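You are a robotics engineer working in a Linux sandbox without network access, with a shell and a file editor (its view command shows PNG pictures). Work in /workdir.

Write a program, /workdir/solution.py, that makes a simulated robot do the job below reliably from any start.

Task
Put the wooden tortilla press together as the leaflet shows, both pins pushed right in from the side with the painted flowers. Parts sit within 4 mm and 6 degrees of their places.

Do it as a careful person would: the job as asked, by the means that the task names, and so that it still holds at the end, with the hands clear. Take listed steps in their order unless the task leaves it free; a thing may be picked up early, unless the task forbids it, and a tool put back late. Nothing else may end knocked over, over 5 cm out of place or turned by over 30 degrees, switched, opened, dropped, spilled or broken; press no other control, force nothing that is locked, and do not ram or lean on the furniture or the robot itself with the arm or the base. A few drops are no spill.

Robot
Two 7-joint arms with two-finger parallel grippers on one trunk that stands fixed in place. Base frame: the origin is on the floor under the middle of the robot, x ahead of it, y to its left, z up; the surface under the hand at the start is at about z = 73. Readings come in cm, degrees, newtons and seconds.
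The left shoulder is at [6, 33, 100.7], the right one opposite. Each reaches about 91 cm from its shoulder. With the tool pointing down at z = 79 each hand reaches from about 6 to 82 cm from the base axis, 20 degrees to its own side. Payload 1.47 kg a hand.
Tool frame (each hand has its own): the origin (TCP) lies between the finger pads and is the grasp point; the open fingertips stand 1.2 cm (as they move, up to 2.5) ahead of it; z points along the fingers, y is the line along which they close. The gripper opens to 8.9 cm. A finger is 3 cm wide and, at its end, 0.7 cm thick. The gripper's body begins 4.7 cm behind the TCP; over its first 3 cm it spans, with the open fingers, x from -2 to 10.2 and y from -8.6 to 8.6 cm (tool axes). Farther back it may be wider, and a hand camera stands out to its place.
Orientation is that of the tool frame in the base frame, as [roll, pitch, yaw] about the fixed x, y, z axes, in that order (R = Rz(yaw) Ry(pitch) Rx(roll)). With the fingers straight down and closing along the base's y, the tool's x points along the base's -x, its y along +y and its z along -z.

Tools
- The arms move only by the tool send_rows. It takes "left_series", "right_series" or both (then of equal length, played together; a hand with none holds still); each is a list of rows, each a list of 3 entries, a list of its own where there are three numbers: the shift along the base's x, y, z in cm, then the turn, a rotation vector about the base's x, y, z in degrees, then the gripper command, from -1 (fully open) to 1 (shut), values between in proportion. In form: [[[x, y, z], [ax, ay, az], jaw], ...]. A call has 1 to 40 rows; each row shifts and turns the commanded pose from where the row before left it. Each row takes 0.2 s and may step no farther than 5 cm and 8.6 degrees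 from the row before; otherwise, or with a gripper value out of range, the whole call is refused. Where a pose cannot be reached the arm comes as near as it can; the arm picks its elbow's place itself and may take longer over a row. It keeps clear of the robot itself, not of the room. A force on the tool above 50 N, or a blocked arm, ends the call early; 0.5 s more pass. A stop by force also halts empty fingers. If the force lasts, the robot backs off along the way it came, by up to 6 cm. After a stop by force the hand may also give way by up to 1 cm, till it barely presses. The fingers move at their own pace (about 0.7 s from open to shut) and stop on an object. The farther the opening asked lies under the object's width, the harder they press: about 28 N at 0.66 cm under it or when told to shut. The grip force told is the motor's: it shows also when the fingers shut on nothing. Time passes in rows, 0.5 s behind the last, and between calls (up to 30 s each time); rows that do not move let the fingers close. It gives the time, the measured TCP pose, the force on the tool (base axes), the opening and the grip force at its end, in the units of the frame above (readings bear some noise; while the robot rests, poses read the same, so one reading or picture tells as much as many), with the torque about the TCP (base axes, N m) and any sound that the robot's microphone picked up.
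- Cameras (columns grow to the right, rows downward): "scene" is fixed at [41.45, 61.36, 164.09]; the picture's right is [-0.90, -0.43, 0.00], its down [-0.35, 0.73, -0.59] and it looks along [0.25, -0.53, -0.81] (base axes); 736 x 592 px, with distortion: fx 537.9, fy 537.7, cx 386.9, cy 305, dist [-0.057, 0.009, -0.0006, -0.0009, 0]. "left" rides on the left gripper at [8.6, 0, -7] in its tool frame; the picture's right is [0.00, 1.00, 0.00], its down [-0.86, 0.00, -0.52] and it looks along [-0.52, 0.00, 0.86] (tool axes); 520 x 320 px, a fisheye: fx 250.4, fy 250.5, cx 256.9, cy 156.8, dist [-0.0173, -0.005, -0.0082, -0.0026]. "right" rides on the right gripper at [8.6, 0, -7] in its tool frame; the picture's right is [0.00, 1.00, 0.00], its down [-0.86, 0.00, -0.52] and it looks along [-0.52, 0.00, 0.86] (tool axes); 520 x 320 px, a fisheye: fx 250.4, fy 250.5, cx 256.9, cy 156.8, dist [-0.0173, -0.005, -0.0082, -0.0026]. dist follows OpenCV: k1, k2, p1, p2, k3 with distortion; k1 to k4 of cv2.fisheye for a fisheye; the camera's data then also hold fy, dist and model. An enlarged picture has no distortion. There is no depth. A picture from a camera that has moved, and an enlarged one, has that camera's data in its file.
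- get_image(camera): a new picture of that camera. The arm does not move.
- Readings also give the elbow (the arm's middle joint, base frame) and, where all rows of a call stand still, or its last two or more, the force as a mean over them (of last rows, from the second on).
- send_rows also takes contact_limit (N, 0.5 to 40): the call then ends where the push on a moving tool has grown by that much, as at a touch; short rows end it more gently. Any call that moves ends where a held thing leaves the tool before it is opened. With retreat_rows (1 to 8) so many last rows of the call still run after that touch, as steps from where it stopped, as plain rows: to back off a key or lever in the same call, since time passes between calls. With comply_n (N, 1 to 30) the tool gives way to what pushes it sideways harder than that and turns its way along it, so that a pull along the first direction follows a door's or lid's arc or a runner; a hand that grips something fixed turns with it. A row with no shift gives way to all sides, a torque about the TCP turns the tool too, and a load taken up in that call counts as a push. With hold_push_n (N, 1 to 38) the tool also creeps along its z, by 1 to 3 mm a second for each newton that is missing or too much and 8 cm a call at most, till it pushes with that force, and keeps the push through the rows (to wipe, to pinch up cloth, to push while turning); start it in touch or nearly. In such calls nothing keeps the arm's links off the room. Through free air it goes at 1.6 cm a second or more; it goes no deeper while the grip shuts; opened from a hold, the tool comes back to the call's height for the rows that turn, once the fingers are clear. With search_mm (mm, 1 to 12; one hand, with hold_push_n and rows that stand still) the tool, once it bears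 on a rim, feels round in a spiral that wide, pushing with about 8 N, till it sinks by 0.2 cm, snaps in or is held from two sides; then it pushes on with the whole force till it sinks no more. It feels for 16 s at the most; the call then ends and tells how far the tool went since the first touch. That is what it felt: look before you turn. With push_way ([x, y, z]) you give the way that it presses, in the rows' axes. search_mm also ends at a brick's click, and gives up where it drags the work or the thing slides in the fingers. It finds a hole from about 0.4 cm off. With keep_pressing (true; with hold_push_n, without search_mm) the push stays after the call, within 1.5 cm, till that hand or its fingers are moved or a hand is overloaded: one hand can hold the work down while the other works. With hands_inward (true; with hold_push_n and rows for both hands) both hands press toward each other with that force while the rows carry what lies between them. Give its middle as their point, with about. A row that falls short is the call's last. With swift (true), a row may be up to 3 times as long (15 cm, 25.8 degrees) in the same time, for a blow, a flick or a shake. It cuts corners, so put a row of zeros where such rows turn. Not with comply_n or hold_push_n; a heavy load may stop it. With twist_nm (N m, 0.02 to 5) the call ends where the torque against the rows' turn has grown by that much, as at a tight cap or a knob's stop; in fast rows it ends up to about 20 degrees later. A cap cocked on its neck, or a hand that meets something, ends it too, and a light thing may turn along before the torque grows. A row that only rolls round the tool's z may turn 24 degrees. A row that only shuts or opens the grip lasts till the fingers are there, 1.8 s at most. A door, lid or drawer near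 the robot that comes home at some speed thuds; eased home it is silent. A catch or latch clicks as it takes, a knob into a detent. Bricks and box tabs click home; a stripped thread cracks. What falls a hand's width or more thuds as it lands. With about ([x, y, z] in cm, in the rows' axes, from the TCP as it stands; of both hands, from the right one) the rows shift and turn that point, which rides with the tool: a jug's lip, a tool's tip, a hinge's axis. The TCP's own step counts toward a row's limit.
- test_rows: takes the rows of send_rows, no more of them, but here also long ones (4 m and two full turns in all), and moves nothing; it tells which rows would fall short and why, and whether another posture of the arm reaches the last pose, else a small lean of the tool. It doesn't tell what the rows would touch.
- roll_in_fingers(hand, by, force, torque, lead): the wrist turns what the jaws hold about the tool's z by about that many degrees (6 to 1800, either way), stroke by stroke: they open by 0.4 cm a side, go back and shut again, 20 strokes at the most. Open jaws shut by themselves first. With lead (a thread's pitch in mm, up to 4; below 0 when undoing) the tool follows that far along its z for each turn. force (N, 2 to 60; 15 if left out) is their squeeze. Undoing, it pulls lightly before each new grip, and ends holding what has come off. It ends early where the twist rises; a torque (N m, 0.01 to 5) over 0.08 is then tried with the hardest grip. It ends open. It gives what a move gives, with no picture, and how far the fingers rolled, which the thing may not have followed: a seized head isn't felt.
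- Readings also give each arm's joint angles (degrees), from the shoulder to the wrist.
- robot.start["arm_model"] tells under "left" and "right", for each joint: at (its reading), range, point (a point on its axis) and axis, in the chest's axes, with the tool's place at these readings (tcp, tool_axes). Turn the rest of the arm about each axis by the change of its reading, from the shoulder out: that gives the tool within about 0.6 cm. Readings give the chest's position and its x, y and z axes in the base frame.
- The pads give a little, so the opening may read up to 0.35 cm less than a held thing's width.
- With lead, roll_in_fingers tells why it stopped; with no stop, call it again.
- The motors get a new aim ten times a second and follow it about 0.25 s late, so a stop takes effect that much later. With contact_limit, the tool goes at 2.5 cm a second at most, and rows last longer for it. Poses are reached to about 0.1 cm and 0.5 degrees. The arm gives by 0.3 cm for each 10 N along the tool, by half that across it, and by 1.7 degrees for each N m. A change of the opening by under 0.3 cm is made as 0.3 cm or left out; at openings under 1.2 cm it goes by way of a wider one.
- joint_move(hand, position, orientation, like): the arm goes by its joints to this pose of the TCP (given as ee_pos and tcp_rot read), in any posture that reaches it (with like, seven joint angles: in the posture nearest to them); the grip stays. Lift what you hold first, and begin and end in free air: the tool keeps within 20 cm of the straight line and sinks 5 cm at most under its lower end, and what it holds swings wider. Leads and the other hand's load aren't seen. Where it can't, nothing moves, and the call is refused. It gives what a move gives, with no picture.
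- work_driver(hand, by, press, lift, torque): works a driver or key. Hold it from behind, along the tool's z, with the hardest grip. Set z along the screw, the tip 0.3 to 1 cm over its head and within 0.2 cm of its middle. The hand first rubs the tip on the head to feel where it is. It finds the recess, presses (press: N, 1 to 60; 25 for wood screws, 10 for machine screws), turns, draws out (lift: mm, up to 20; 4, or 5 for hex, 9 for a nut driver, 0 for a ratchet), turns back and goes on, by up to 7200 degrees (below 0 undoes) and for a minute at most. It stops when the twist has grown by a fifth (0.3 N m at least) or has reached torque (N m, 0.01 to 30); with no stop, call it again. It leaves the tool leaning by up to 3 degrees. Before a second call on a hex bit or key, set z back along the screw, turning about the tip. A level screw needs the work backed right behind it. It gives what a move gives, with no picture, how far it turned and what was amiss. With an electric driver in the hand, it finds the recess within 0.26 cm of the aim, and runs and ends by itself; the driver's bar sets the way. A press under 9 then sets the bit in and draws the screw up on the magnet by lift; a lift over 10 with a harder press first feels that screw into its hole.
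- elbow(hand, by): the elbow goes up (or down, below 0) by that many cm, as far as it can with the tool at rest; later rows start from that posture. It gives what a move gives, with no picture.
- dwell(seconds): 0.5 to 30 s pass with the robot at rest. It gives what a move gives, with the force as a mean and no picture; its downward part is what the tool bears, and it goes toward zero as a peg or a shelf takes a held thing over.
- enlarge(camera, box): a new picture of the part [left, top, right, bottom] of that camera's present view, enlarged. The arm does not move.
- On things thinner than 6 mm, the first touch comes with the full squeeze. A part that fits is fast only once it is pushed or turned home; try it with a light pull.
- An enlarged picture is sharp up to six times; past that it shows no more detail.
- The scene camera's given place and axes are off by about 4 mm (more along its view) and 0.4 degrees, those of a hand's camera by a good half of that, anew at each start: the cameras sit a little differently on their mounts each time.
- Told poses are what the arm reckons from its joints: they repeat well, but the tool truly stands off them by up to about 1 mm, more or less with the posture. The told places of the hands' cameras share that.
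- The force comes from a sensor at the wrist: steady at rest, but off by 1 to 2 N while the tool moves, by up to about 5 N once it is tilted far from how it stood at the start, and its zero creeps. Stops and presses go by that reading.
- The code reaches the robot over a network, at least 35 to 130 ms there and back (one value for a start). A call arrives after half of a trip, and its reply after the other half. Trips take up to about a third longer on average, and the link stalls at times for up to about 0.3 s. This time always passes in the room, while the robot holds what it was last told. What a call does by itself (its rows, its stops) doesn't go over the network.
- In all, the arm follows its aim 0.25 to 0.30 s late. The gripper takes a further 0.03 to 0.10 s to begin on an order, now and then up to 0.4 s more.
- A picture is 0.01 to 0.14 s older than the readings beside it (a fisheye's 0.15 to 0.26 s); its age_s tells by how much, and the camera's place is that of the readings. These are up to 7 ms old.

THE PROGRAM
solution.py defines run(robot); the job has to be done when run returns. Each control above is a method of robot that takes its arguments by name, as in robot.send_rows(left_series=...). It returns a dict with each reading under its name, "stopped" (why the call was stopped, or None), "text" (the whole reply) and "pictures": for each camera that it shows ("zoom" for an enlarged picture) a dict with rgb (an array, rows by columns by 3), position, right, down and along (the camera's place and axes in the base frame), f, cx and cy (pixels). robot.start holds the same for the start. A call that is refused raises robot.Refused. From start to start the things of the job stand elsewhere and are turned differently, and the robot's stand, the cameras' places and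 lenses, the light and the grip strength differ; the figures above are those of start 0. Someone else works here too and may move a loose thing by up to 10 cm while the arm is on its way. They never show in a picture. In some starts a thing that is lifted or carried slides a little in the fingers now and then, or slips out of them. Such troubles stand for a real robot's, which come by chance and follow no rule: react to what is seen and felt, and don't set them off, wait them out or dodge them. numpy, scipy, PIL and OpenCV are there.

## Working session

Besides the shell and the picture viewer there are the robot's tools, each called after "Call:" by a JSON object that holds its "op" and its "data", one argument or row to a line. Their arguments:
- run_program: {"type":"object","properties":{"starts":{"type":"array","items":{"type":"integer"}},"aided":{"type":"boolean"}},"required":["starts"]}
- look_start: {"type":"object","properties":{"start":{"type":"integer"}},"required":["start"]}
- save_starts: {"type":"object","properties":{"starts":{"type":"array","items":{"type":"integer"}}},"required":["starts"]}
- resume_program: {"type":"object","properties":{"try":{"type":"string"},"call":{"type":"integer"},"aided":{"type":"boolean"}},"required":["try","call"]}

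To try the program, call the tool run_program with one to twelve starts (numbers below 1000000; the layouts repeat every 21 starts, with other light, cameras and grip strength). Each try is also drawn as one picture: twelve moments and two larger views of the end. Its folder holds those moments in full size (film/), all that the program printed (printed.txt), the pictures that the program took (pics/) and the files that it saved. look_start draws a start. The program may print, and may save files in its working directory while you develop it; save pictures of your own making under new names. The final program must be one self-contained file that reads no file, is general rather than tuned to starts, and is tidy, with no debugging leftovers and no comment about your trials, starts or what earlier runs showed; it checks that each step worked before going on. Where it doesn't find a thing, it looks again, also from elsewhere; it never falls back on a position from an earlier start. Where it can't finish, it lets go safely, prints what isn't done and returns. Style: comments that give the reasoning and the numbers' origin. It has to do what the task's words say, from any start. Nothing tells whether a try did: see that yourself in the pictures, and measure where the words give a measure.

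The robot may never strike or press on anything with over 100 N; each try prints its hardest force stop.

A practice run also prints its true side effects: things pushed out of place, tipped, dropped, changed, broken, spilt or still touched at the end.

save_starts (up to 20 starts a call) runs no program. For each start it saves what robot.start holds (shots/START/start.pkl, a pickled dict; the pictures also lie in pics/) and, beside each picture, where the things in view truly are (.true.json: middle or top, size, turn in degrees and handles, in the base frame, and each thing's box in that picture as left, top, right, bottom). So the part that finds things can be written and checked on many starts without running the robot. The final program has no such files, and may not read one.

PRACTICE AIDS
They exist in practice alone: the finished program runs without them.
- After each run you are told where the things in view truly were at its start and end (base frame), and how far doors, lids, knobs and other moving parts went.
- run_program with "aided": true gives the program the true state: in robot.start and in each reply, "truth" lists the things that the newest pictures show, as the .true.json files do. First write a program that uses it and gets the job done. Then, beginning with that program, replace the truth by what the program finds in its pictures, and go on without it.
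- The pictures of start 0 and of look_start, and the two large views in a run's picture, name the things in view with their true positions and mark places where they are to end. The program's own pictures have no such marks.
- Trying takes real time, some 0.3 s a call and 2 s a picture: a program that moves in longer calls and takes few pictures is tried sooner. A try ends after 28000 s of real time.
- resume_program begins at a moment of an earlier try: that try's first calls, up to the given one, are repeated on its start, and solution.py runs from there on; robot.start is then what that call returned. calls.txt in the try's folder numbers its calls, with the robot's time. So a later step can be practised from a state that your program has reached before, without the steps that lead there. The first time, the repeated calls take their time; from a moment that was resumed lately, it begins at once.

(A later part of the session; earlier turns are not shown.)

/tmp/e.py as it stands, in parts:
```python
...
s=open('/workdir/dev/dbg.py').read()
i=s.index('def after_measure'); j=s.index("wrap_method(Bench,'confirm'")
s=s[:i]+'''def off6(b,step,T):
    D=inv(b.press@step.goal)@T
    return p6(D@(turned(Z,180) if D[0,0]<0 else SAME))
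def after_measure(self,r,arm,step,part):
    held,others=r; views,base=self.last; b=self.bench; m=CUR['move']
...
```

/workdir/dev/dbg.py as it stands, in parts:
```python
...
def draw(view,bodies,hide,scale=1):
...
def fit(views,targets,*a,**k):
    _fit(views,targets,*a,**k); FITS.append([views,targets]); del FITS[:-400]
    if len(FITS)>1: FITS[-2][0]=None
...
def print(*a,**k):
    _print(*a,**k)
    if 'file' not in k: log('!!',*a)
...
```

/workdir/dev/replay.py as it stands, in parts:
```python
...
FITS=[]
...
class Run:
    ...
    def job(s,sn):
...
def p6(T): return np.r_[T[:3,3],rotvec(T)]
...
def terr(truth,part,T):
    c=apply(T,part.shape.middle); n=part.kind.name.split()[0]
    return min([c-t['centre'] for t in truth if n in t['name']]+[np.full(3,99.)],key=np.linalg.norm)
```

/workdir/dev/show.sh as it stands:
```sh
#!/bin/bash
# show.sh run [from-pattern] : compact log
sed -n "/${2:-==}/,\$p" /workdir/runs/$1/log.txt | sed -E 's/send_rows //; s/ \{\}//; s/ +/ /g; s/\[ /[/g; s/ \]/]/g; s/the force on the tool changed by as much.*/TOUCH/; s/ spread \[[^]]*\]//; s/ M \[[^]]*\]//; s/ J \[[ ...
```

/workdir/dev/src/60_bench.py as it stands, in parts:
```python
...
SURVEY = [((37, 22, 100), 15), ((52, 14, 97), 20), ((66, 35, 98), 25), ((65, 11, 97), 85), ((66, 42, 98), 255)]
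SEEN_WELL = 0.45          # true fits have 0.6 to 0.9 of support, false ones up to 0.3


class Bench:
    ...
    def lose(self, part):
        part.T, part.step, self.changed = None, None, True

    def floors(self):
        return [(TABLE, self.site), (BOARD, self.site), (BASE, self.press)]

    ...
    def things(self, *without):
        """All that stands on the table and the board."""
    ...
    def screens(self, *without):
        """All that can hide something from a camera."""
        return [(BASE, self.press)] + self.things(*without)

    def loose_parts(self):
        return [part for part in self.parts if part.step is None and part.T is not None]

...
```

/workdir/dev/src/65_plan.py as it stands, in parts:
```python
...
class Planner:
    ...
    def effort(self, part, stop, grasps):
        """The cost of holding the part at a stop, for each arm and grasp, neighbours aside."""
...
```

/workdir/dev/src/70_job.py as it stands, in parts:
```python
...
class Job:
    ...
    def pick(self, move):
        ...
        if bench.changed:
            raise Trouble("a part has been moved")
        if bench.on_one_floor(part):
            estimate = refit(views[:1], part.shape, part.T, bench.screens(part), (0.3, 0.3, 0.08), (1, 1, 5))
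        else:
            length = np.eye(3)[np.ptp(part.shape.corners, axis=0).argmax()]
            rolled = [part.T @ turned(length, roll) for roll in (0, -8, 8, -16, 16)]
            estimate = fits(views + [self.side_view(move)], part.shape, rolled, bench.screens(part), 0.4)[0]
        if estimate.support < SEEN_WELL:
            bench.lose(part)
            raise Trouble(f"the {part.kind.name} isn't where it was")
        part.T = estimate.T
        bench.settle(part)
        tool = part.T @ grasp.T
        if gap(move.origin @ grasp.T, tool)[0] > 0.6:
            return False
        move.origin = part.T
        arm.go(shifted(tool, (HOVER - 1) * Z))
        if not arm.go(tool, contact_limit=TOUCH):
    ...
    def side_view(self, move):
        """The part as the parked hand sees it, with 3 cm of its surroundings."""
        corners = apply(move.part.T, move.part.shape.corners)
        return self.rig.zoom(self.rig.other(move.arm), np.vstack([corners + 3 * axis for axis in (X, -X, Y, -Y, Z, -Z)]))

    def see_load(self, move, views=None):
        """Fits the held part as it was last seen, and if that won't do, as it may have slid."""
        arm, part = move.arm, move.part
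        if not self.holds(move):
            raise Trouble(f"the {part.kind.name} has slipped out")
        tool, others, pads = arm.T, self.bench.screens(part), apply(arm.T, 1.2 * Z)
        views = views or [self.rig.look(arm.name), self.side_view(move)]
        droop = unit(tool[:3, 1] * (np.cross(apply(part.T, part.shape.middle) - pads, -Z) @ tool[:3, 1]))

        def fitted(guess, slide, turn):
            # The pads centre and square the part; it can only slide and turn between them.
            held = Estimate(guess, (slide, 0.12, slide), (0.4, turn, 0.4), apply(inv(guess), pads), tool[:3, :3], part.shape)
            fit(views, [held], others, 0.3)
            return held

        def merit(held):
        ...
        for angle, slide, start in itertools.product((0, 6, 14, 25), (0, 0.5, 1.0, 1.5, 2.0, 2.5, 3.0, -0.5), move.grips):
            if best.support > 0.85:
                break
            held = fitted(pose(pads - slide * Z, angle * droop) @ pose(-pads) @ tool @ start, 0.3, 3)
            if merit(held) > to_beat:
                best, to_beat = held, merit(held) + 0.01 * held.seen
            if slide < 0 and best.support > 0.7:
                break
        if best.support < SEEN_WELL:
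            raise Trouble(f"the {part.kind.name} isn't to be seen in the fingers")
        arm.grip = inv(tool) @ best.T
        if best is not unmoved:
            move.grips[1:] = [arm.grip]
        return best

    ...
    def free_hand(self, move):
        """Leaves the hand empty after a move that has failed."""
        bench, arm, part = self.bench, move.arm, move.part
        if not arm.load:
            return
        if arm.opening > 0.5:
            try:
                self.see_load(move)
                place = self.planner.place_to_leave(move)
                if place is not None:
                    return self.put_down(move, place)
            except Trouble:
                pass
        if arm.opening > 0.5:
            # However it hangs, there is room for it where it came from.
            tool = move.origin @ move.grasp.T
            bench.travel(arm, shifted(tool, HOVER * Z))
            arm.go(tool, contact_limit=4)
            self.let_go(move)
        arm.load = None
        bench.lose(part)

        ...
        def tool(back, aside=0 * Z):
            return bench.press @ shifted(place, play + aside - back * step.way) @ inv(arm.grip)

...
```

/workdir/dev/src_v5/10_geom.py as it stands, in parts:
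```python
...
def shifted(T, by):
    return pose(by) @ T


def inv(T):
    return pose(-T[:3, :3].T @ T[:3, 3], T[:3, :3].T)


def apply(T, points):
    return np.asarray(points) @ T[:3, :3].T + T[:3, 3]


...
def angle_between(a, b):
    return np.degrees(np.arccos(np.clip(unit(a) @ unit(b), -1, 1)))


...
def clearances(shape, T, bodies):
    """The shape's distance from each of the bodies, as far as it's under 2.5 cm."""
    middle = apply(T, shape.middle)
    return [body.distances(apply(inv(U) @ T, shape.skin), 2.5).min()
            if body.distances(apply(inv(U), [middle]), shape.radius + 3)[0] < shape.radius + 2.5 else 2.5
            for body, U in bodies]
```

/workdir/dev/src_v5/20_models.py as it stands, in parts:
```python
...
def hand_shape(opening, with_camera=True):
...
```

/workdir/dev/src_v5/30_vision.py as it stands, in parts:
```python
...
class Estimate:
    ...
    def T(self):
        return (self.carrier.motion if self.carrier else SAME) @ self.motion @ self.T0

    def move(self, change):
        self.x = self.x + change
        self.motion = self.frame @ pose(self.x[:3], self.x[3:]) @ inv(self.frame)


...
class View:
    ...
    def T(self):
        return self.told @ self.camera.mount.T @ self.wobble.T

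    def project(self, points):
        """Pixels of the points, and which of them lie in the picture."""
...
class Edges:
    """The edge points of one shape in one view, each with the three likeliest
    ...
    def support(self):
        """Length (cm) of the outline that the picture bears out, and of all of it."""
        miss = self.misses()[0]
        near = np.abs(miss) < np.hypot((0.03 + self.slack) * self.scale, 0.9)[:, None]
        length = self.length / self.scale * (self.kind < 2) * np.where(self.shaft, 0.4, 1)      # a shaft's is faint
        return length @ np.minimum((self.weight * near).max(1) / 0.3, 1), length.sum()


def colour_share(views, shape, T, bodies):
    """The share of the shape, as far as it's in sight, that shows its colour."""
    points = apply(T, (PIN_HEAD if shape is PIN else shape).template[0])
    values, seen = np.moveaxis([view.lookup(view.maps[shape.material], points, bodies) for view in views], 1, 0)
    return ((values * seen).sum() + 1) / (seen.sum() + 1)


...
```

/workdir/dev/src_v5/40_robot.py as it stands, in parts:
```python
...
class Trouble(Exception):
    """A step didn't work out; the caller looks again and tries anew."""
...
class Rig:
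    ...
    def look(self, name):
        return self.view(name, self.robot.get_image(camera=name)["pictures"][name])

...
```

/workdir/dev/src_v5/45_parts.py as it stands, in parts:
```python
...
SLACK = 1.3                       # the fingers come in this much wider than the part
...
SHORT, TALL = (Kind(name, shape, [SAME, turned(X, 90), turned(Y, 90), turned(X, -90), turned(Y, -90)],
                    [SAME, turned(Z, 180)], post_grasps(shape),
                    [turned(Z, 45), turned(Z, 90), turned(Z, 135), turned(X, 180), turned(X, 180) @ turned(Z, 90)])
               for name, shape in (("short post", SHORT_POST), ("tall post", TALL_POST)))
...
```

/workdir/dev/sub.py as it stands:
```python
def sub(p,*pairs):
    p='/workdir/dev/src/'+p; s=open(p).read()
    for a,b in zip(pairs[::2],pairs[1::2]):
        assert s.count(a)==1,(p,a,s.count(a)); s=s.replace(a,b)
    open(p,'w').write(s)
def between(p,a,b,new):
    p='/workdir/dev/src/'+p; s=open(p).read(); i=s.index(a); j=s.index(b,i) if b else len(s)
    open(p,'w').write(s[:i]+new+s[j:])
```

```bash
cd /workdir; cat > dev/el.py <<'E'
# el.py run [n ...] : offline replay of the see_load snapshots (n = index among loads -> picture)
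exec(open('/workdir/dev/replay.py').read())
def loads(name,only=None,pics=False,most=14):
    R=Run(name); out=[]
    for n,sn in enumerate([s for s in R.snaps if s['kind']=='load'][:most]):
        if only and n not in only: continue
        j,m=R.job(sn); b=j.bench; m.grips=list(sn['grips']); arm=m.arm; t0=time.process_time(); del FITS[:]
        try: e=j.see_load(m); res='ok '
        except Trouble as t:
            res='TRB'
            if not FITS: print(n,m.part.kind.name,t); continue
            e=FITS[0][1][0]
        views=FITS[-1][0]; per=[]
        for v in views:
            g=Edges(v,e,b.screens(m.part)+[(e.shape,e.T)],0.05); f,s=g.support() if g.count else (0,0)
            per.append('%.2f/%3d c%.2f'%(f/max(s,1),s,colour_share([v],e.shape,e.T,b.screens(m.part))))
        print(name[-7:],n,f'{m.part.kind.name[:5]:5s}',arm.name[0],res,'%.2f'%e.support,'|',*per,'| slip',p6(inv(arm.T)@e.T@m.grasp.T)[[0,1,2,4]],'err',terr(sn.get('truth',[]),m.part,e.T) if sn.get('truth') else '','%d fits %.1fs'%(len(FITS),time.process_time()-t0))
        if pics:
            bodies=b.screens(m.part)+[(e.shape,e.T)]
            ims=[draw(v,bodies) for v in views]; h=max(i.shape[0] for i in ims)
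            cv2.imwrite(f"/tmp/el_{name}_{n}.png",np.hstack([np.pad(i,((0,h-i.shape[0]),(0,0),(0,0))) for i in ims]))
if __name__=='__main__':
    only=[int(a) for a in sys.argv[1:] if a.isdigit()]
    for name in sys.argv[1:]:
        if not name.isdigit(): loads(name,only,bool(only))
E
export OMP_NUM_THREADS=1 OPENBLAS_NUM_THREADS=1; timeout 500 python3 dev/el.py 020_start19 2 3 4 | cut -c1-200
```

```text
start19 2 plate l TRB 0.42 | 0.87/ 55 c0.84 0.28/ 60 c0.66 | slip [ 0.05 -0.08 -0.03 -0.15] err  33 fits 1.2s
start19 3 plate l TRB 0.41 | 0.89/ 56 c0.82 0.28/ 60 c0.64 | slip [ 0.05 -0.08 -0.02 -0.11] err  33 fits 1.2s
start19 4 plate l TRB 0.37 | 0.88/ 53 c0.82 0.25/ 61 c0.56 | slip [ 0.06 -0.04 -0.05  0.09] err  33 fits 1.2s
```

View /tmp/el_020_start19_2.png

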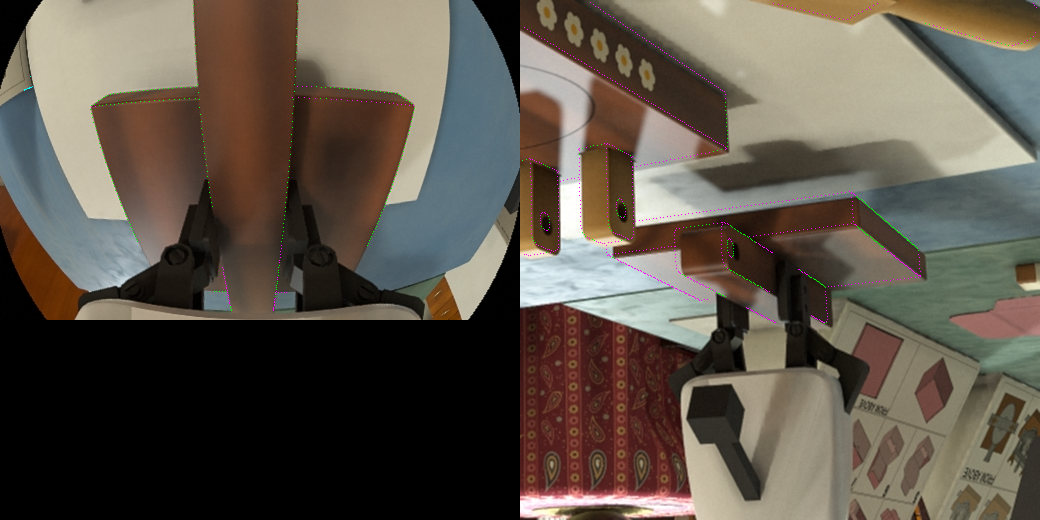

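```bash
cd /workdir; for s in 7 11; do dev/show.sh 020_start$s "== survey" 200 | grep -A5 "== survey [2-5]" | grep "survey\|tall" | cut -c1-150; done; dev/show.sh 020_start7 "== far tall" 170 | head -12;  dev/show.sh 020_start11 "== near tall" 170 | head -10; ls runs/020_start7/film | head -20
```

```text
== survey 2 base [65.71 -0.24 77.33] -90.2 d016_surv.jpg
 tall post [78.23 -9.83 79.03] tilt 0 sup 0.87 err [-0.07 -0.03 0.03]
 tall post [78.05 -28.96 79.03] tilt 0 sup 0.92 err [-0.05 -0.06 0.03]
== survey 3 base [65.74 -0.27 77.33] -90.2 d032_surv.jpg
 tall post [78.23 -9.83 79.03] tilt 0 sup 0.79 err [-0.07 -0.03 0.03]
 tall post [86.37 -29.82 74.97] tilt 95 sup 0.73 err [-0.03 -0.12 -0.03]
== survey 4 base [65.76 -0.28 77.33] -90.2 d036_surv.jpg
 tall post [80.86 -16.93 75.59] tilt 90 sup 0.74 err [-0.04 -0.03 0.19]
 tall post [86.37 -29.82 74.97] tilt 95 sup 0.75 err [-0.03 -0.12 -0.03]
== survey 5 base [65.75 -0.28 77.33] -90.2 d048_surv.jpg
 tall post [80.86 -16.93 75.59] tilt 90 sup 0.82 err [-0.04 -0.03 0.19]
!! Trying again: there is no way to take the tall post.
== survey 2 base [65.68 -0.1 77.34] -89.7 d034_surv.jpg
 tall post [77.94 -15.38 75.25] tilt 90 sup 0.64 err [0.14 0.22 -0.05]
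!! Trying again: there is no way to take the tall post.
== survey 3 base [65.64 -0.09 77.34] -89.7 d036_surv.jpg
 tall post [77.94 -15.38 75.25] tilt 90 sup 0.84 err [0.14 0.22 -0.05]
!! Trying again: there is no way to take the tall post.
== survey 4 base [65.64 -0.09 77.34] -89.7 d038_surv.jpg
 tall post [77.94 -15.38 75.25] tilt 90 sup 0.86 err [0.14 0.22 -0.05]
!! Trying again: there is no way to take the tall post.
== survey 5 base [65.67 -0.12 77.34] -89.7 d040_surv.jpg
 tall post [77.94 -15.38 75.25] tilt 90 sup 0.85 err [0.14 0.22 -0.05]
!! Trying again: there is no way to take the tall post.
== far tall post: tall post right cost 0.6 w1.8 from [78.05 -28.96 82.53] to [68.21 -11.5 83.4] final tilt 10
 #234 t368 r n33 at [77.95 -28.82 90.71] F [0.5 -0.4 0.] w 3.07 
 confirm d029_conf.jpg pi:0.72/14 ta:0.87/41 ta:0.91/35 le:0.96/58
 #237 t370 r n2 at [77.68 -28.92 89.72] F [0.3 -0.4 0.1] w 3.07 
 #238 t373 r n6 {'contact_limit': 6.0} at [77.8 -28.96 83.72] F [0.1 -0.5 0.1] w 3.07 
 #239 t374 r n1 at [77.74 -29.08 83.72] F [0.2 -0.3 0.2] w 1.8 
 #240 t376 r n4 at [77.75 -28.92 87.72] F [0.5 -0.2 -0.2] w 1.8 
 load d030_load.jpg sup 0.79/30 [0.3 0.08 0.27 0.33 0.49 0.13] err [0.24 -0.07 -0.18]
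 picked slip [0.3 0.08 0.27 0.33 0.49 0.13]
 #244 t377 r n19 at [76.12 -26.11 90.27] F [0.2 -0.5 0.] w 0.0 STOP stopped in row 4 (right hand): the held thing left the tool; the commanded pose is now the measured on
!! Trying again: the right arm stopped on its way: stopped in row 4 (right hand): the held thing left the tool; the commanded pose is now the measured one.
 #246 t385 r n33 at [30.94 -48.11 103.] F [0.8 -0.8 2.] w 0.0 
== near tall post: tall post right cost 0.3 w1.8 from [72.29 -22.4 82.54] to [63.31 -11.55 83.41] final tilt 10
 #220 t341 r n40 at [71.97 -22.4 90.7] F [0. 0.1 0.] w 3.16 
 #221 t342 r n1 at [71.97 -22.4 90.73] F [0.2 -0.1 0.] w 3.16 
 confirm d031_conf.jpg ta:0.95/16 le:0.67/26 pi:0.00/0
 #224 t343 r n2 at [72.08 -22.48 89.7] F [-0.2 -0.1 0.3] w 3.16 
 #225 t346 r n5 {'contact_limit': 6.0} at [72.07 -22.51 83.72] F [0. -0.1 0.1] w 3.16 
 #226 t347 r n1 at [72.05 -22.51 83.74] F [0. -0.2 0.4] w 1.8 
 #227 t349 r n4 at [72.13 -22.47 87.77] F [-0.2 0.1 -0.1] w 1.8 
 load d032_load.jpg sup 0.94/25 [-0.02 -0.03 -0.08 -0.21 0.04 -0.13] err [0.01 -0.01 0.17]
 picked slip [-0.02 -0.03 -0.08 -0.21 0.04 -0.13]
00_0s.png
01_47s.png
02_115s.png
03_165s.png
04_234s.png
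05_313s.png
06_455s.png
07_601s.png
08_710s.png
09_793s.png
10_944s.png
11_1018s.png
```

```bash
cd /workdir; cat > dev/sv.py <<'E'
# sv.py run survey_index x y : crops of the survey's views round a place
exec(open('/workdir/dev/replay.py').read())
def crops(name,k,at,n=4):
    R=Run(name); sn=[s for s in R.snaps if s['kind']=='survey'][k]; j,_=R.job(sn); V=R.views(j,sn); out=[]
    for v in V:
        u,ok=v.project(np.array([at],float))
        if ok[0]:
            d=np.linalg.norm(v.T[:3,3]-at); r=int(v.f[0]*11/d)
            im=np.pad(v.picture['rgb'][:,:,::-1],((r,r),(r,r),(0,0)))[int(u[0,1]):int(u[0,1])+2*r,int(u[0,0]):int(u[0,0])+2*r]
            out.append((-r,cv2.resize(im,(360,360),interpolation=cv2.INTER_CUBIC)))
    return np.hstack([im for _,im in sorted(out,key=lambda o:o[0])[:n]])
if __name__=='__main__':
    a=sys.argv[1:]
    cv2.imwrite('/tmp/sv.png',np.vstack([crops(a[i],int(a[i+1]),(float(a[i+2]),float(a[i+3]),75)) for i in range(0,len(a),4)]))
E
python3 dev/sv.py 020_start7 4 81 -17 020_start11 1 78 -15.5
```

```text
(no output)
```

View /tmp/sv.png

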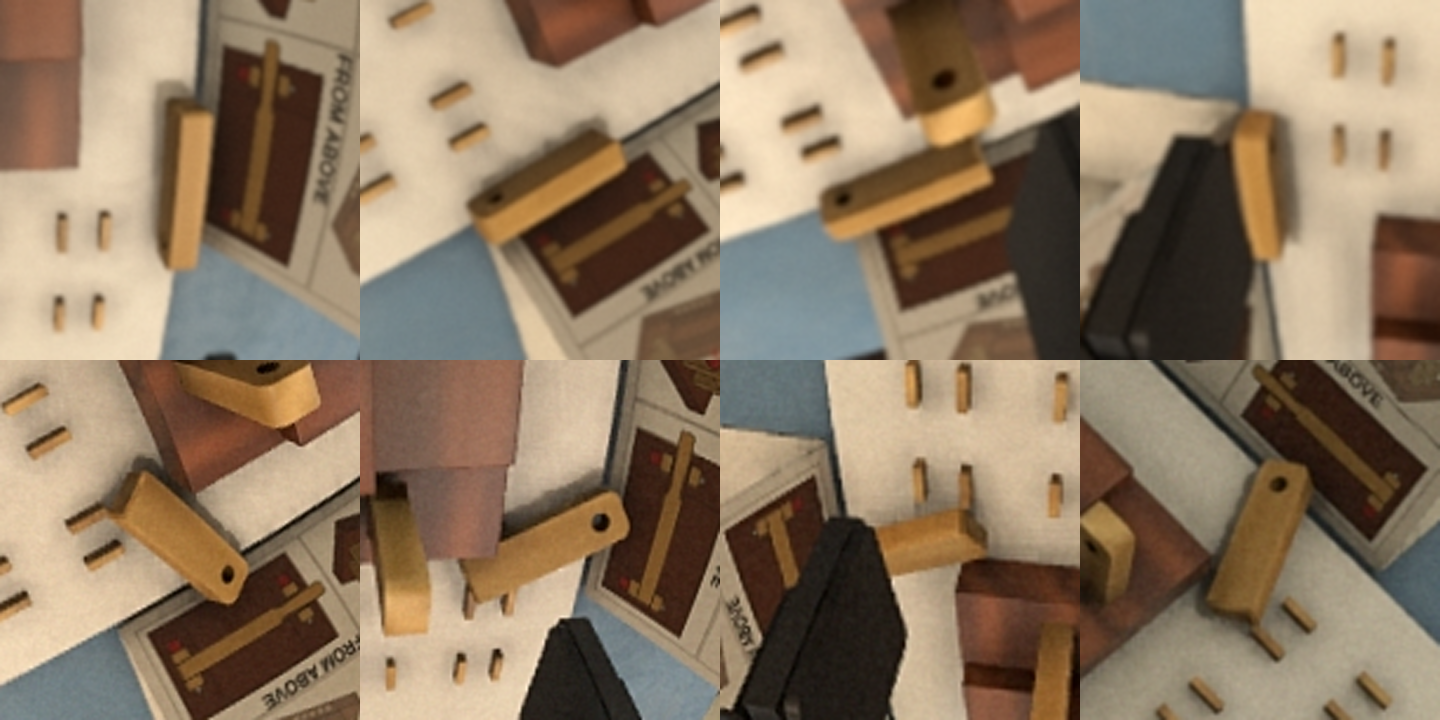

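```bash
cd /workdir; export OMP_NUM_THREADS=1 OPENBLAS_NUM_THREADS=1; python3 - <<'E'
exec(open('dev/sub.py').read())
sub('70_job.py',
'''        views = views or [self.rig.look(arm.name), self.side_view(move)]
''','''        unsure = []
        if views is None:
            views = [self.rig.look(arm.name), self.side_view(move)]
            unsure = [views[1].wobble]
''',
'''            fit(views, [held], others, 0.3)
''','''            for wobble in unsure:
                wobble.move(-wobble.x)
            fit(views, [held], others, 0.3, unsure)
''')
E
timeout 550 python3 dev/el.py 020_start{6,7,9,10,14,15,19} | cut -c1-170 | awk '{print}' | sed 's/start//' | grep -v "19 [5-9] \|19 1[0-9] " 
```

```text
_6 0 short l ok  0.88 | 0.83/ 13 c0.97 0.96/ 12 c1.00 | slip [ 0.02  0.06 -0.11  0.1 ] err [ 0.06 -0.01  0.21] 1 fits 0.1s
_6 1 short r ok  0.97 | 1.00/ 11 c0.99 0.95/ 11 c1.00 | slip [-0.01 -0.06  0.15 -0.26] err [-0.05  0.12  0.29] 1 fits 0.1s
_6 2 plate l ok  0.77 | 0.97/ 56 c1.00 0.67/ 75 c0.94 | slip [0.05 0.12 0.11 0.11] err [-0.04 -0.08  0.06] 9 fits 0.4s
_6 3 pin   r ok  0.71 | 0.71/  9 c0.97 0.68/  7 c1.00 | slip [0.02 0.07 0.08 0.23] err [0.11 0.07 0.08] 9 fits 0.3s
_6 4 tall  r ok  0.92 | 0.85/ 11 c0.97 0.99/ 18 c1.00 | slip [-0.07  0.04 -0.03 -0.17] err [-0.04  0.07  0.16] 1 fits 0.1s
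_6 5 tall  r ok  0.86 | 0.84/ 17 c0.99 0.88/ 20 c1.00 | slip [-0.01  0.08  0.01  0.27] err [-0.11  0.07  0.17] 1 fits 0.1s
_6 6 lever r ok  0.88 | 0.96/ 21 c0.88 0.93/ 43 c0.99 | slip [-0.07  0.04  0.02 -0.19] err [-0.04  0.11  0.09] 1 fits 0.1s
_6 7 pin   r ok  0.79 | 0.79/  8 c0.99 0.69/  8 c1.00 | slip [-0.01  0.04 -0.02  0.37] err [0.12 0.02 0.08] 9 fits 0.3s
_7 0 short r ok  0.95 | 1.00/ 14 c0.99 0.91/ 11 c1.00 | slip [-0.02  0.02 -0.12  0.15] err [ 0.06 -0.08  0.19] 1 fits 0.1s
_7 1 short r ok  0.98 | 0.95/ 11 c1.00 1.00/ 11 c1.00 | slip [ 0.02  0.   -0.19  0.13] err [ 0.06 -0.1   0.1 ] 1 fits 0.1s
_7 2 plate l ok  0.71 | 0.96/ 55 c0.97 0.65/ 63 c0.83 | slip [ 0.06  0.16 -0.03  0.09] err [0.23 0.16 0.05] 9 fits 0.4s
_7 3 plate l ok  0.70 | 0.95/ 55 c0.92 0.65/ 56 c0.85 | slip [ 0.13  0.15 -0.07 -0.08] err [0.2  0.13 0.08] 9 fits 0.4s
_7 4 pin   r ok  0.67 | 0.71/  8 c0.98 0.04/  8 c1.00 | slip [-0.09  0.06 -0.01 -0.08] err [0.18 0.03 0.11] 33 fits 0.8s
_7 5 tall  r ok  0.94 | 0.99/ 12 c1.00 0.91/ 17 c1.00 | slip [-0.    0.11 -0.04  0.27] err [-0.13 -0.1   0.08] 1 fits 0.1s
_7 6 tall  r ok  0.88 | 0.89/ 21 c0.97 0.91/ 15 c1.00 | slip [-0.    0.12 -0.09  0.2 ] err [-0.14 -0.03  0.18] 1 fits 0.1s
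_7 7 tall  r ok  0.96 | 0.92/ 17 c1.00 1.00/ 17 c0.99 | slip [-0.11  0.11  0.09 -0.66] err [-0.17 -0.06  0.28] 1 fits 0.1s
_7 8 tall  r ok  0.96 | 1.00/ 13 c0.99 0.95/ 25 c1.00 | slip [ 0.03  0.02  0.24 -1.06] err [0.09 0.08 0.19] 2 fits 0.1s
_7 9 tall  r ok  0.99 | 1.00/ 19 c1.00 0.99/ 22 c1.00 | slip [ 0.1   0.13 -0.06 -0.22] err [-0.05 -0.07  0.08] 1 fits 0.1s
_9 0 short r ok  0.99 | 1.00/ 11 c0.99 1.00/ 12 c1.00 | slip [ 0.06 -0.01 -0.06  0.05] err [-0.02 -0.09  0.07] 1 fits 0.1s
_9 1 short r ok  0.90 | 0.84/ 12 c0.98 0.98/ 12 c1.00 | slip [ 0.03 -0.16  0.03  0.31] err [ 0.1  -0.19 -0.04] 1 fits 0.1s
_9 2 plate l ok  0.65 | 0.94/ 55 c0.89 0.47/ 62 c0.69 | slip [-0.12  0.07  0.12 -0.43] err [-0.04 -0.05 -0.05] 33 fits 1.3s
_9 3 pin   r ok  0.75 | 0.77/  8 c0.96 0.51/  8 c1.00 | slip [-0.1  -0.02 -0.11  0.47] err [ 0.13 -0.16 -0.02] 9 fits 0.3s
_9 4 tall  r ok  0.96 | 0.99/ 17 c1.00 0.93/ 14 c1.00 | slip [-0.03 -0.08 -0.09  0.22] err [ 0.09 -0.19  0.02] 1 fits 0.1s
_9 5 tall  r ok  0.94 | 0.99/ 17 c1.00 0.91/ 20 c0.99 | slip [-0.02 -0.02 -0.05  0.23] err [-0.03 -0.18 -0.  ] 1 fits 0.1s
_9 6 lever r ok  0.93 | 0.99/ 22 c0.98 0.97/ 28 c0.92 | slip [-0.03 -0.09 -0.14  0.42] err [ 0.16 -0.13 -0.11] 1 fits 0.1s
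_9 7 pin   r ok  0.70 | 0.70/ 11 c0.92 0.17/  8 c1.00 | slip [ 0.03 -0.06 -0.05 -0.2 ] err [ 0.16 -0.05 -0.04] 33 fits 0.9s
10 0 short r ok  0.95 | 0.98/ 14 c1.00 0.93/ 15 c1.00 | slip [-0.09  0.18  0.04 -0.08] err [-0.18  0.12 -0.08] 1 fits 0.1s
10 1 short r ok  0.72 | 0.89/ 10 c0.99 0.34/ 16 c1.00 | slip [ 0.03  0.04 -0.03  0.99] err [0.05 0.   0.1 ] 9 fits 0.3s
10 2 plate l ok  0.74 | 0.95/ 56 c0.99 0.65/ 70 c0.90 | slip [0.2  0.1  0.06 0.6 ] err [ 0.14 -0.12 -0.02] 9 fits 0.4s
10 3 pin   r ok  0.71 | 0.77/  8 c0.97 0.69/  8 c1.00 | slip [-0.06  0.03  0.01  0.02] err [ 0.11  0.01 -0.01] 9 fits 0.3s
10 4 tall  r ok  0.97 | 0.97/ 12 c0.99 0.97/ 16 c1.00 | slip [-0.01 -0.04 -0.05  0.15] err [0.   0.04 0.02] 1 fits 0.1s
10 5 tall  r ok  0.97 | 0.95/ 15 c1.00 0.94/ 19 c1.00 | slip [-0.08  0.09 -0.06  0.17] err [-0.09  0.05  0.01] 1 fits 0.1s
10 6 tall  r ok  0.94 | 0.93/ 13 c0.97 0.92/ 11 c1.00 | slip [-0.02 -0.06 -0.05 -0.1 ] err [-0.    0.03  0.09] 1 fits 0.1s
10 7 lever r ok  0.88 | 0.98/ 21 c0.84 0.96/ 40 c1.00 | slip [-0.02 -0.02 -0.   -0.14] err [-0.   -0.02  0.08] 1 fits 0.1s
10 8 lever r ok  0.98 | 1.00/ 21 c1.00 0.97/ 63 c1.00 | slip [-0.18  0.03 -0.01 -0.06] err [-0.11  0.    0.07] 1 fits 0.1s
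10 9 pin   r ok  0.81 | 0.78/  8 c0.98 0.46/  8 c1.00 | slip [-0.01  0.06 -0.02 -0.22] err [0.09 0.05 0.01] 9 fits 0.3s
14 0 short l ok  0.91 | 0.90/ 14 c0.99 0.88/ 13 c1.00 | slip [0.02 0.11 0.02 0.13] err [-0.03  0.19  0.09] 1 fits 0.1s
14 1 short r ok  0.93 | 0.89/ 11 c0.97 1.00/ 11 c1.00 | slip [ 0.12 -0.03 -0.08  0.08] err [ 0.04 -0.1   0.16] 1 fits 0.1s
14 2 plate l ok  0.58 | 0.92/ 54 c0.90 0.25/ 50 c0.68 | slip [-0.03  0.01 -0.02  0.38] err [0.08 0.07 0.01] 33 fits 1.3s
14 3 pin   r ok  0.58 | 0.72/  8 c0.95 0.18/  8 c1.00 | slip [-0.04  0.05 -0.02 -0.11] err [ 0.18 -0.07  0.06] 33 fits 0.9s
14 4 tall  r ok  0.98 | 0.97/ 13 c1.00 0.98/ 20 c1.00 | slip [-0.24  0.14 -0.18 -0.14] err [-0.01 -0.19  0.07] 1 fits 0.1s
5 tall post the tall post has slipped out
14 6 tall  r ok  0.96 | 0.94/ 17 c0.99 1.00/ 15 c1.00 | slip [-0.01  0.02 -0.1   0.1 ] err [ 0.05 -0.03  0.08] 1 fits 0.1s
14 7 lever r ok  0.95 | 0.99/ 21 c1.00 0.98/ 30 c0.91 | slip [-0.04  0.04 -0.03 -0.18] err [ 0.06 -0.06  0.08] 1 fits 0.1s
14 8 pin   r ok  0.79 | 0.78/  8 c0.97 0.78/  8 c1.00 | slip [-0.03  0.01 -0.02 -0.16] err [ 0.19 -0.03  0.03] 9 fits 0.3s
15 0 short r ok  1.00 | 1.00/ 10 c1.00 1.00/ 12 c1.00 | slip [ 0.   -0.01 -0.12 -0.18] err [0.01 0.02 0.12] 1 fits 0.1s
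15 1 short r ok  0.89 | 0.96/  9 c1.00 0.83/ 12 c1.00 | slip [-0.02 -0.02 -0.07 -0.03] err [ 0.06 -0.01  0.14] 1 fits 0.1s
15 2 plate l ok  0.59 | 0.88/ 51 c0.92 0.43/ 57 c0.73 | slip [-0.16 -0.08 -0.01 -0.05] err [-0.1  -0.17  0.08] 33 fits 1.3s
15 3 pin   r ok  0.71 | 0.75/  8 c0.97 0.40/  8 c1.00 | slip [-0.03  0.04 -0.08  0.17] err [ 0.28 -0.01  0.04] 9 fits 0.3s
15 4 tall  r ok  1.00 | 1.00/ 12 c1.00 1.00/ 17 c1.00 | slip [-0.04 -0.03 -0.08  0.07] err [ 0.05 -0.06  0.13] 1 fits 0.1s
15 5 tall  r ok  0.95 | 0.97/ 20 c1.00 0.94/ 19 c0.99 | slip [ 0.65  0.03  1.44 -0.92] err [-0.04 -0.    0.12] 4 fits 0.2s
15 6 tall  r ok  0.94 | 0.90/ 17 c1.00 0.98/ 14 c0.99 | slip [ 0.01 -0.09 -0.01  0.22] err [0.01 0.09 0.19] 1 fits 0.1s
15 7 tall  r ok  0.97 | 1.00/ 14 c0.95 1.00/ 23 c1.00 | slip [-0.01  0.03 -0.09  0.26] err [0.15 0.01 0.2 ] 1 fits 0.1s
15 8 tall  r ok  0.98 | 1.00/ 19 c1.00 0.97/ 22 c1.00 | slip [ 0.08 -0.12 -0.13 -0.02] err [0.04 0.15 0.15] 1 fits 0.1s
15 9 lever r ok  0.95 | 0.98/ 22 c1.00 0.96/ 38 c0.97 | slip [0.11 0.01 0.05 0.16] err [ 0.08 -0.03  0.12] 1 fits 0.1s
15 10 pin   r ok  0.62 | 0.63/ 11 c0.92 0.10/  8 c1.00 | slip [ 0.01 -0.09  0.   -0.12] err [0.11 0.07 0.1 ] 33 fits 0.9s
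19 0 short r ok  0.82 | 0.82/ 18 c0.93 0.88/ 17 c1.00 | slip [-0.07  0.15 -0.09 -0.05] err [-0.21  0.08  0.04] 9 fits 0.3s
19 1 short r ok  0.90 | 0.85/ 13 c0.99 0.95/ 15 c1.00 | slip [-0.    0.15 -0.03 -0.02] err [-0.2   0.1   0.06] 1 fits 0.1s
19 2 plate l ok  0.55 | 0.88/ 54 c0.84 0.25/ 60 c0.64 | slip [ 0.06 -0.06 -0.02 -0.2 ] err  33 fits 1.2s
19 3 plate l ok  0.54 | 0.89/ 56 c0.82 0.22/ 60 c0.66 | slip [ 0.06 -0.08 -0.01 -0.21] err  33 fits 1.2s
19 4 plate l ok  0.50 | 0.88/ 53 c0.83 0.24/ 61 c0.58 | slip [ 0.05 -0.03 -0.03  0.06] err  33 fits 1.2s
```

```bash
cd /workdir; export OMP_NUM_THREADS=1 OPENBLAS_NUM_THREADS=1; python3 - <<'E'
exec(open('dev/sub.py').read())
sub('70_job.py',
'''        if best.support < SEEN_WELL:
            raise Trouble(f"the {part.kind.name} isn't to be seen in the fingers")''',
'''        if best.support < SEEN_FAIRLY:
            raise Trouble(f"the {part.kind.name} isn't to be seen in the fingers")''',
'''            if estimate.support < SEEN_WELL:
                bench.lose(part)
                raise Trouble(f"the {step.text} isn't to be seen in its place")''','''            if estimate.support < SEEN_FAIRLY:
                bench.lose(part)
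                raise Trouble(f"the {step.text} isn't to be seen in its place")''',
'''            tool = move.origin @ move.grasp.T
            bench.travel''','''            tool = move.origin @ move.grasp.T
            arm.failures.append(tool)
            bench.travel''')
sub('60_bench.py','''SEEN_WELL = 0.45          # true fits have 0.6 to 0.9 of support, false ones up to 0.3
''','''SEEN_WELL = 0.45          # true fits have 0.6 to 0.9 of support, false ones up to 0.3
SEEN_FAIRLY = 0.35        # seen at a low angle, the varnish mirrors the room and hides the colour
''')
E
cat dev/t7.py | head -40; cat > dev/why.py <<'E'
exec(open('/workdir/dev/replay.py').read())
import collections
for name,k in (('020_start7',5),('020_start11',2)):
    R=Run(name); sn=[s for s in R.snaps if s['kind']=='survey'][k]; j,_=R.job(sn); b=j.bench; P=j.planner
    part=[p for p in b.loose_parts() if p.kind is TALL][0]; print(name,apply(part.T,part.shape.middle)); print(part.T[:3,:3])
    G=TALL.grasps; c=P.effort(part,part.T,G).reshape(2,-1); print(len(G),'effort ok',np.isfinite(c).sum(1))
    why=collections.Counter()
    for i in np.flatnonzero(np.isfinite(c[1])):
        g=G[i]; hand=hand_shape(g.width+SLACK); tool=part.T@g.T
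        names=['table','board','base','fit','leaf']+[p.kind.name for p in b.parts if p is not part and p.T is not None]
        d=np.min([clearances(hand,shifted(tool,h*Z),b.floors()+b.things(part)) for h in (0,2.4,4.8)],0)
        print('  tilt %.0f'%angle_between(tool[:3,2],-Z),'cost %.1f'%c[1,i],tool[:3,3],{n:round(x,1) for n,x in zip(names,d) if x<.35})
E
timeout 300 python3 dev/why.py | cut -c1-150 | head -50
```

```text
exec(open('/workdir/dev/offline.py').read()); exec(open('/workdir/dev/truth.py').read())
import os
print({k.name:len(k.grasps) for k in (SHORT,TALL,PLATE_KIND,LEVER_KIND,PIN_KIND)},len(hand_shape(3.1).skin))
for s in map(int,sys.argv[1:]):
    start=pickle.load(open(f'/workdir/shots/{s}/start.pkl','rb'))
    rig=Rig(Fake(start)); b=Bench(rig); bench_from_truth(b,truth_of(s))
    if s==8:
        for p,T in zip(b.parts,pickle.load(open('/workdir/dev/tmp/found8.pkl','rb'))[1]): p.T=T
    for p in b.parts: b.settle(p)
    pl=Planner(b); o=f'{s}:'; t0=time.time()
    try:
      for step in STEPS:
        for _ in range(6):
            m=pl.next_move(step); A,B=m.part.T@m.grasp.T,m.to@m.grasp.T
            o+=f" {m.part.kind.name[:2]}{'' if m.step else '>(%.0f,%.0f)'%tuple(m.to[:2,3])} {m.arm.name[0].upper()}{m.cost-REGRASP:.1f} w{m.grasp.width:.0f} t{angle_between(A[:3,2],-Z):.0f}/{angle_between(B[:3,2],-Z):.0f};"
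            m.part.T=m.to
            if m.step: m.part.step=step; break
    except Trouble as t: o+=f' TROUBLE {t}'
    print(o,f'{time.time()-t0:.0f}s',flush=True)
020_start7 [ 80.86 -16.93  75.59]
[[ 0.    1.    0.02]
 [ 0.01  0.02 -1.  ]
 [-1.    0.   -0.01]]
732 effort ok [0 0]
020_start11 [ 77.94 -15.38  75.25]
[[-0.41 -0.15  0.9 ]
 [ 0.85  0.3   0.44]
 [-0.33  0.94  0.  ]]
732 effort ok [0 4]
  tilt 25 cost 1.7 [ 76.93 -14.91  77.68] {'board': np.float64(0.3), 'base': np.float64(-0.0), 'plate': np.float64(0.3), 'tall post': np.float64(-0.6)
  tilt 25 cost 1.8 [ 76.84 -14.87  77.91] {'base': np.float64(-0.1), 'tall post': np.float64(-0.6)}
  tilt 25 cost 1.3 [ 76.93 -14.91  77.68] {'board': np.float64(0.3), 'base': np.float64(-0.1), 'tall post': np.float64(-0.6)}
  tilt 25 cost 1.4 [ 76.84 -14.87  77.91] {'base': np.float64(-0.1), 'tall post': np.float64(-0.6)}
```

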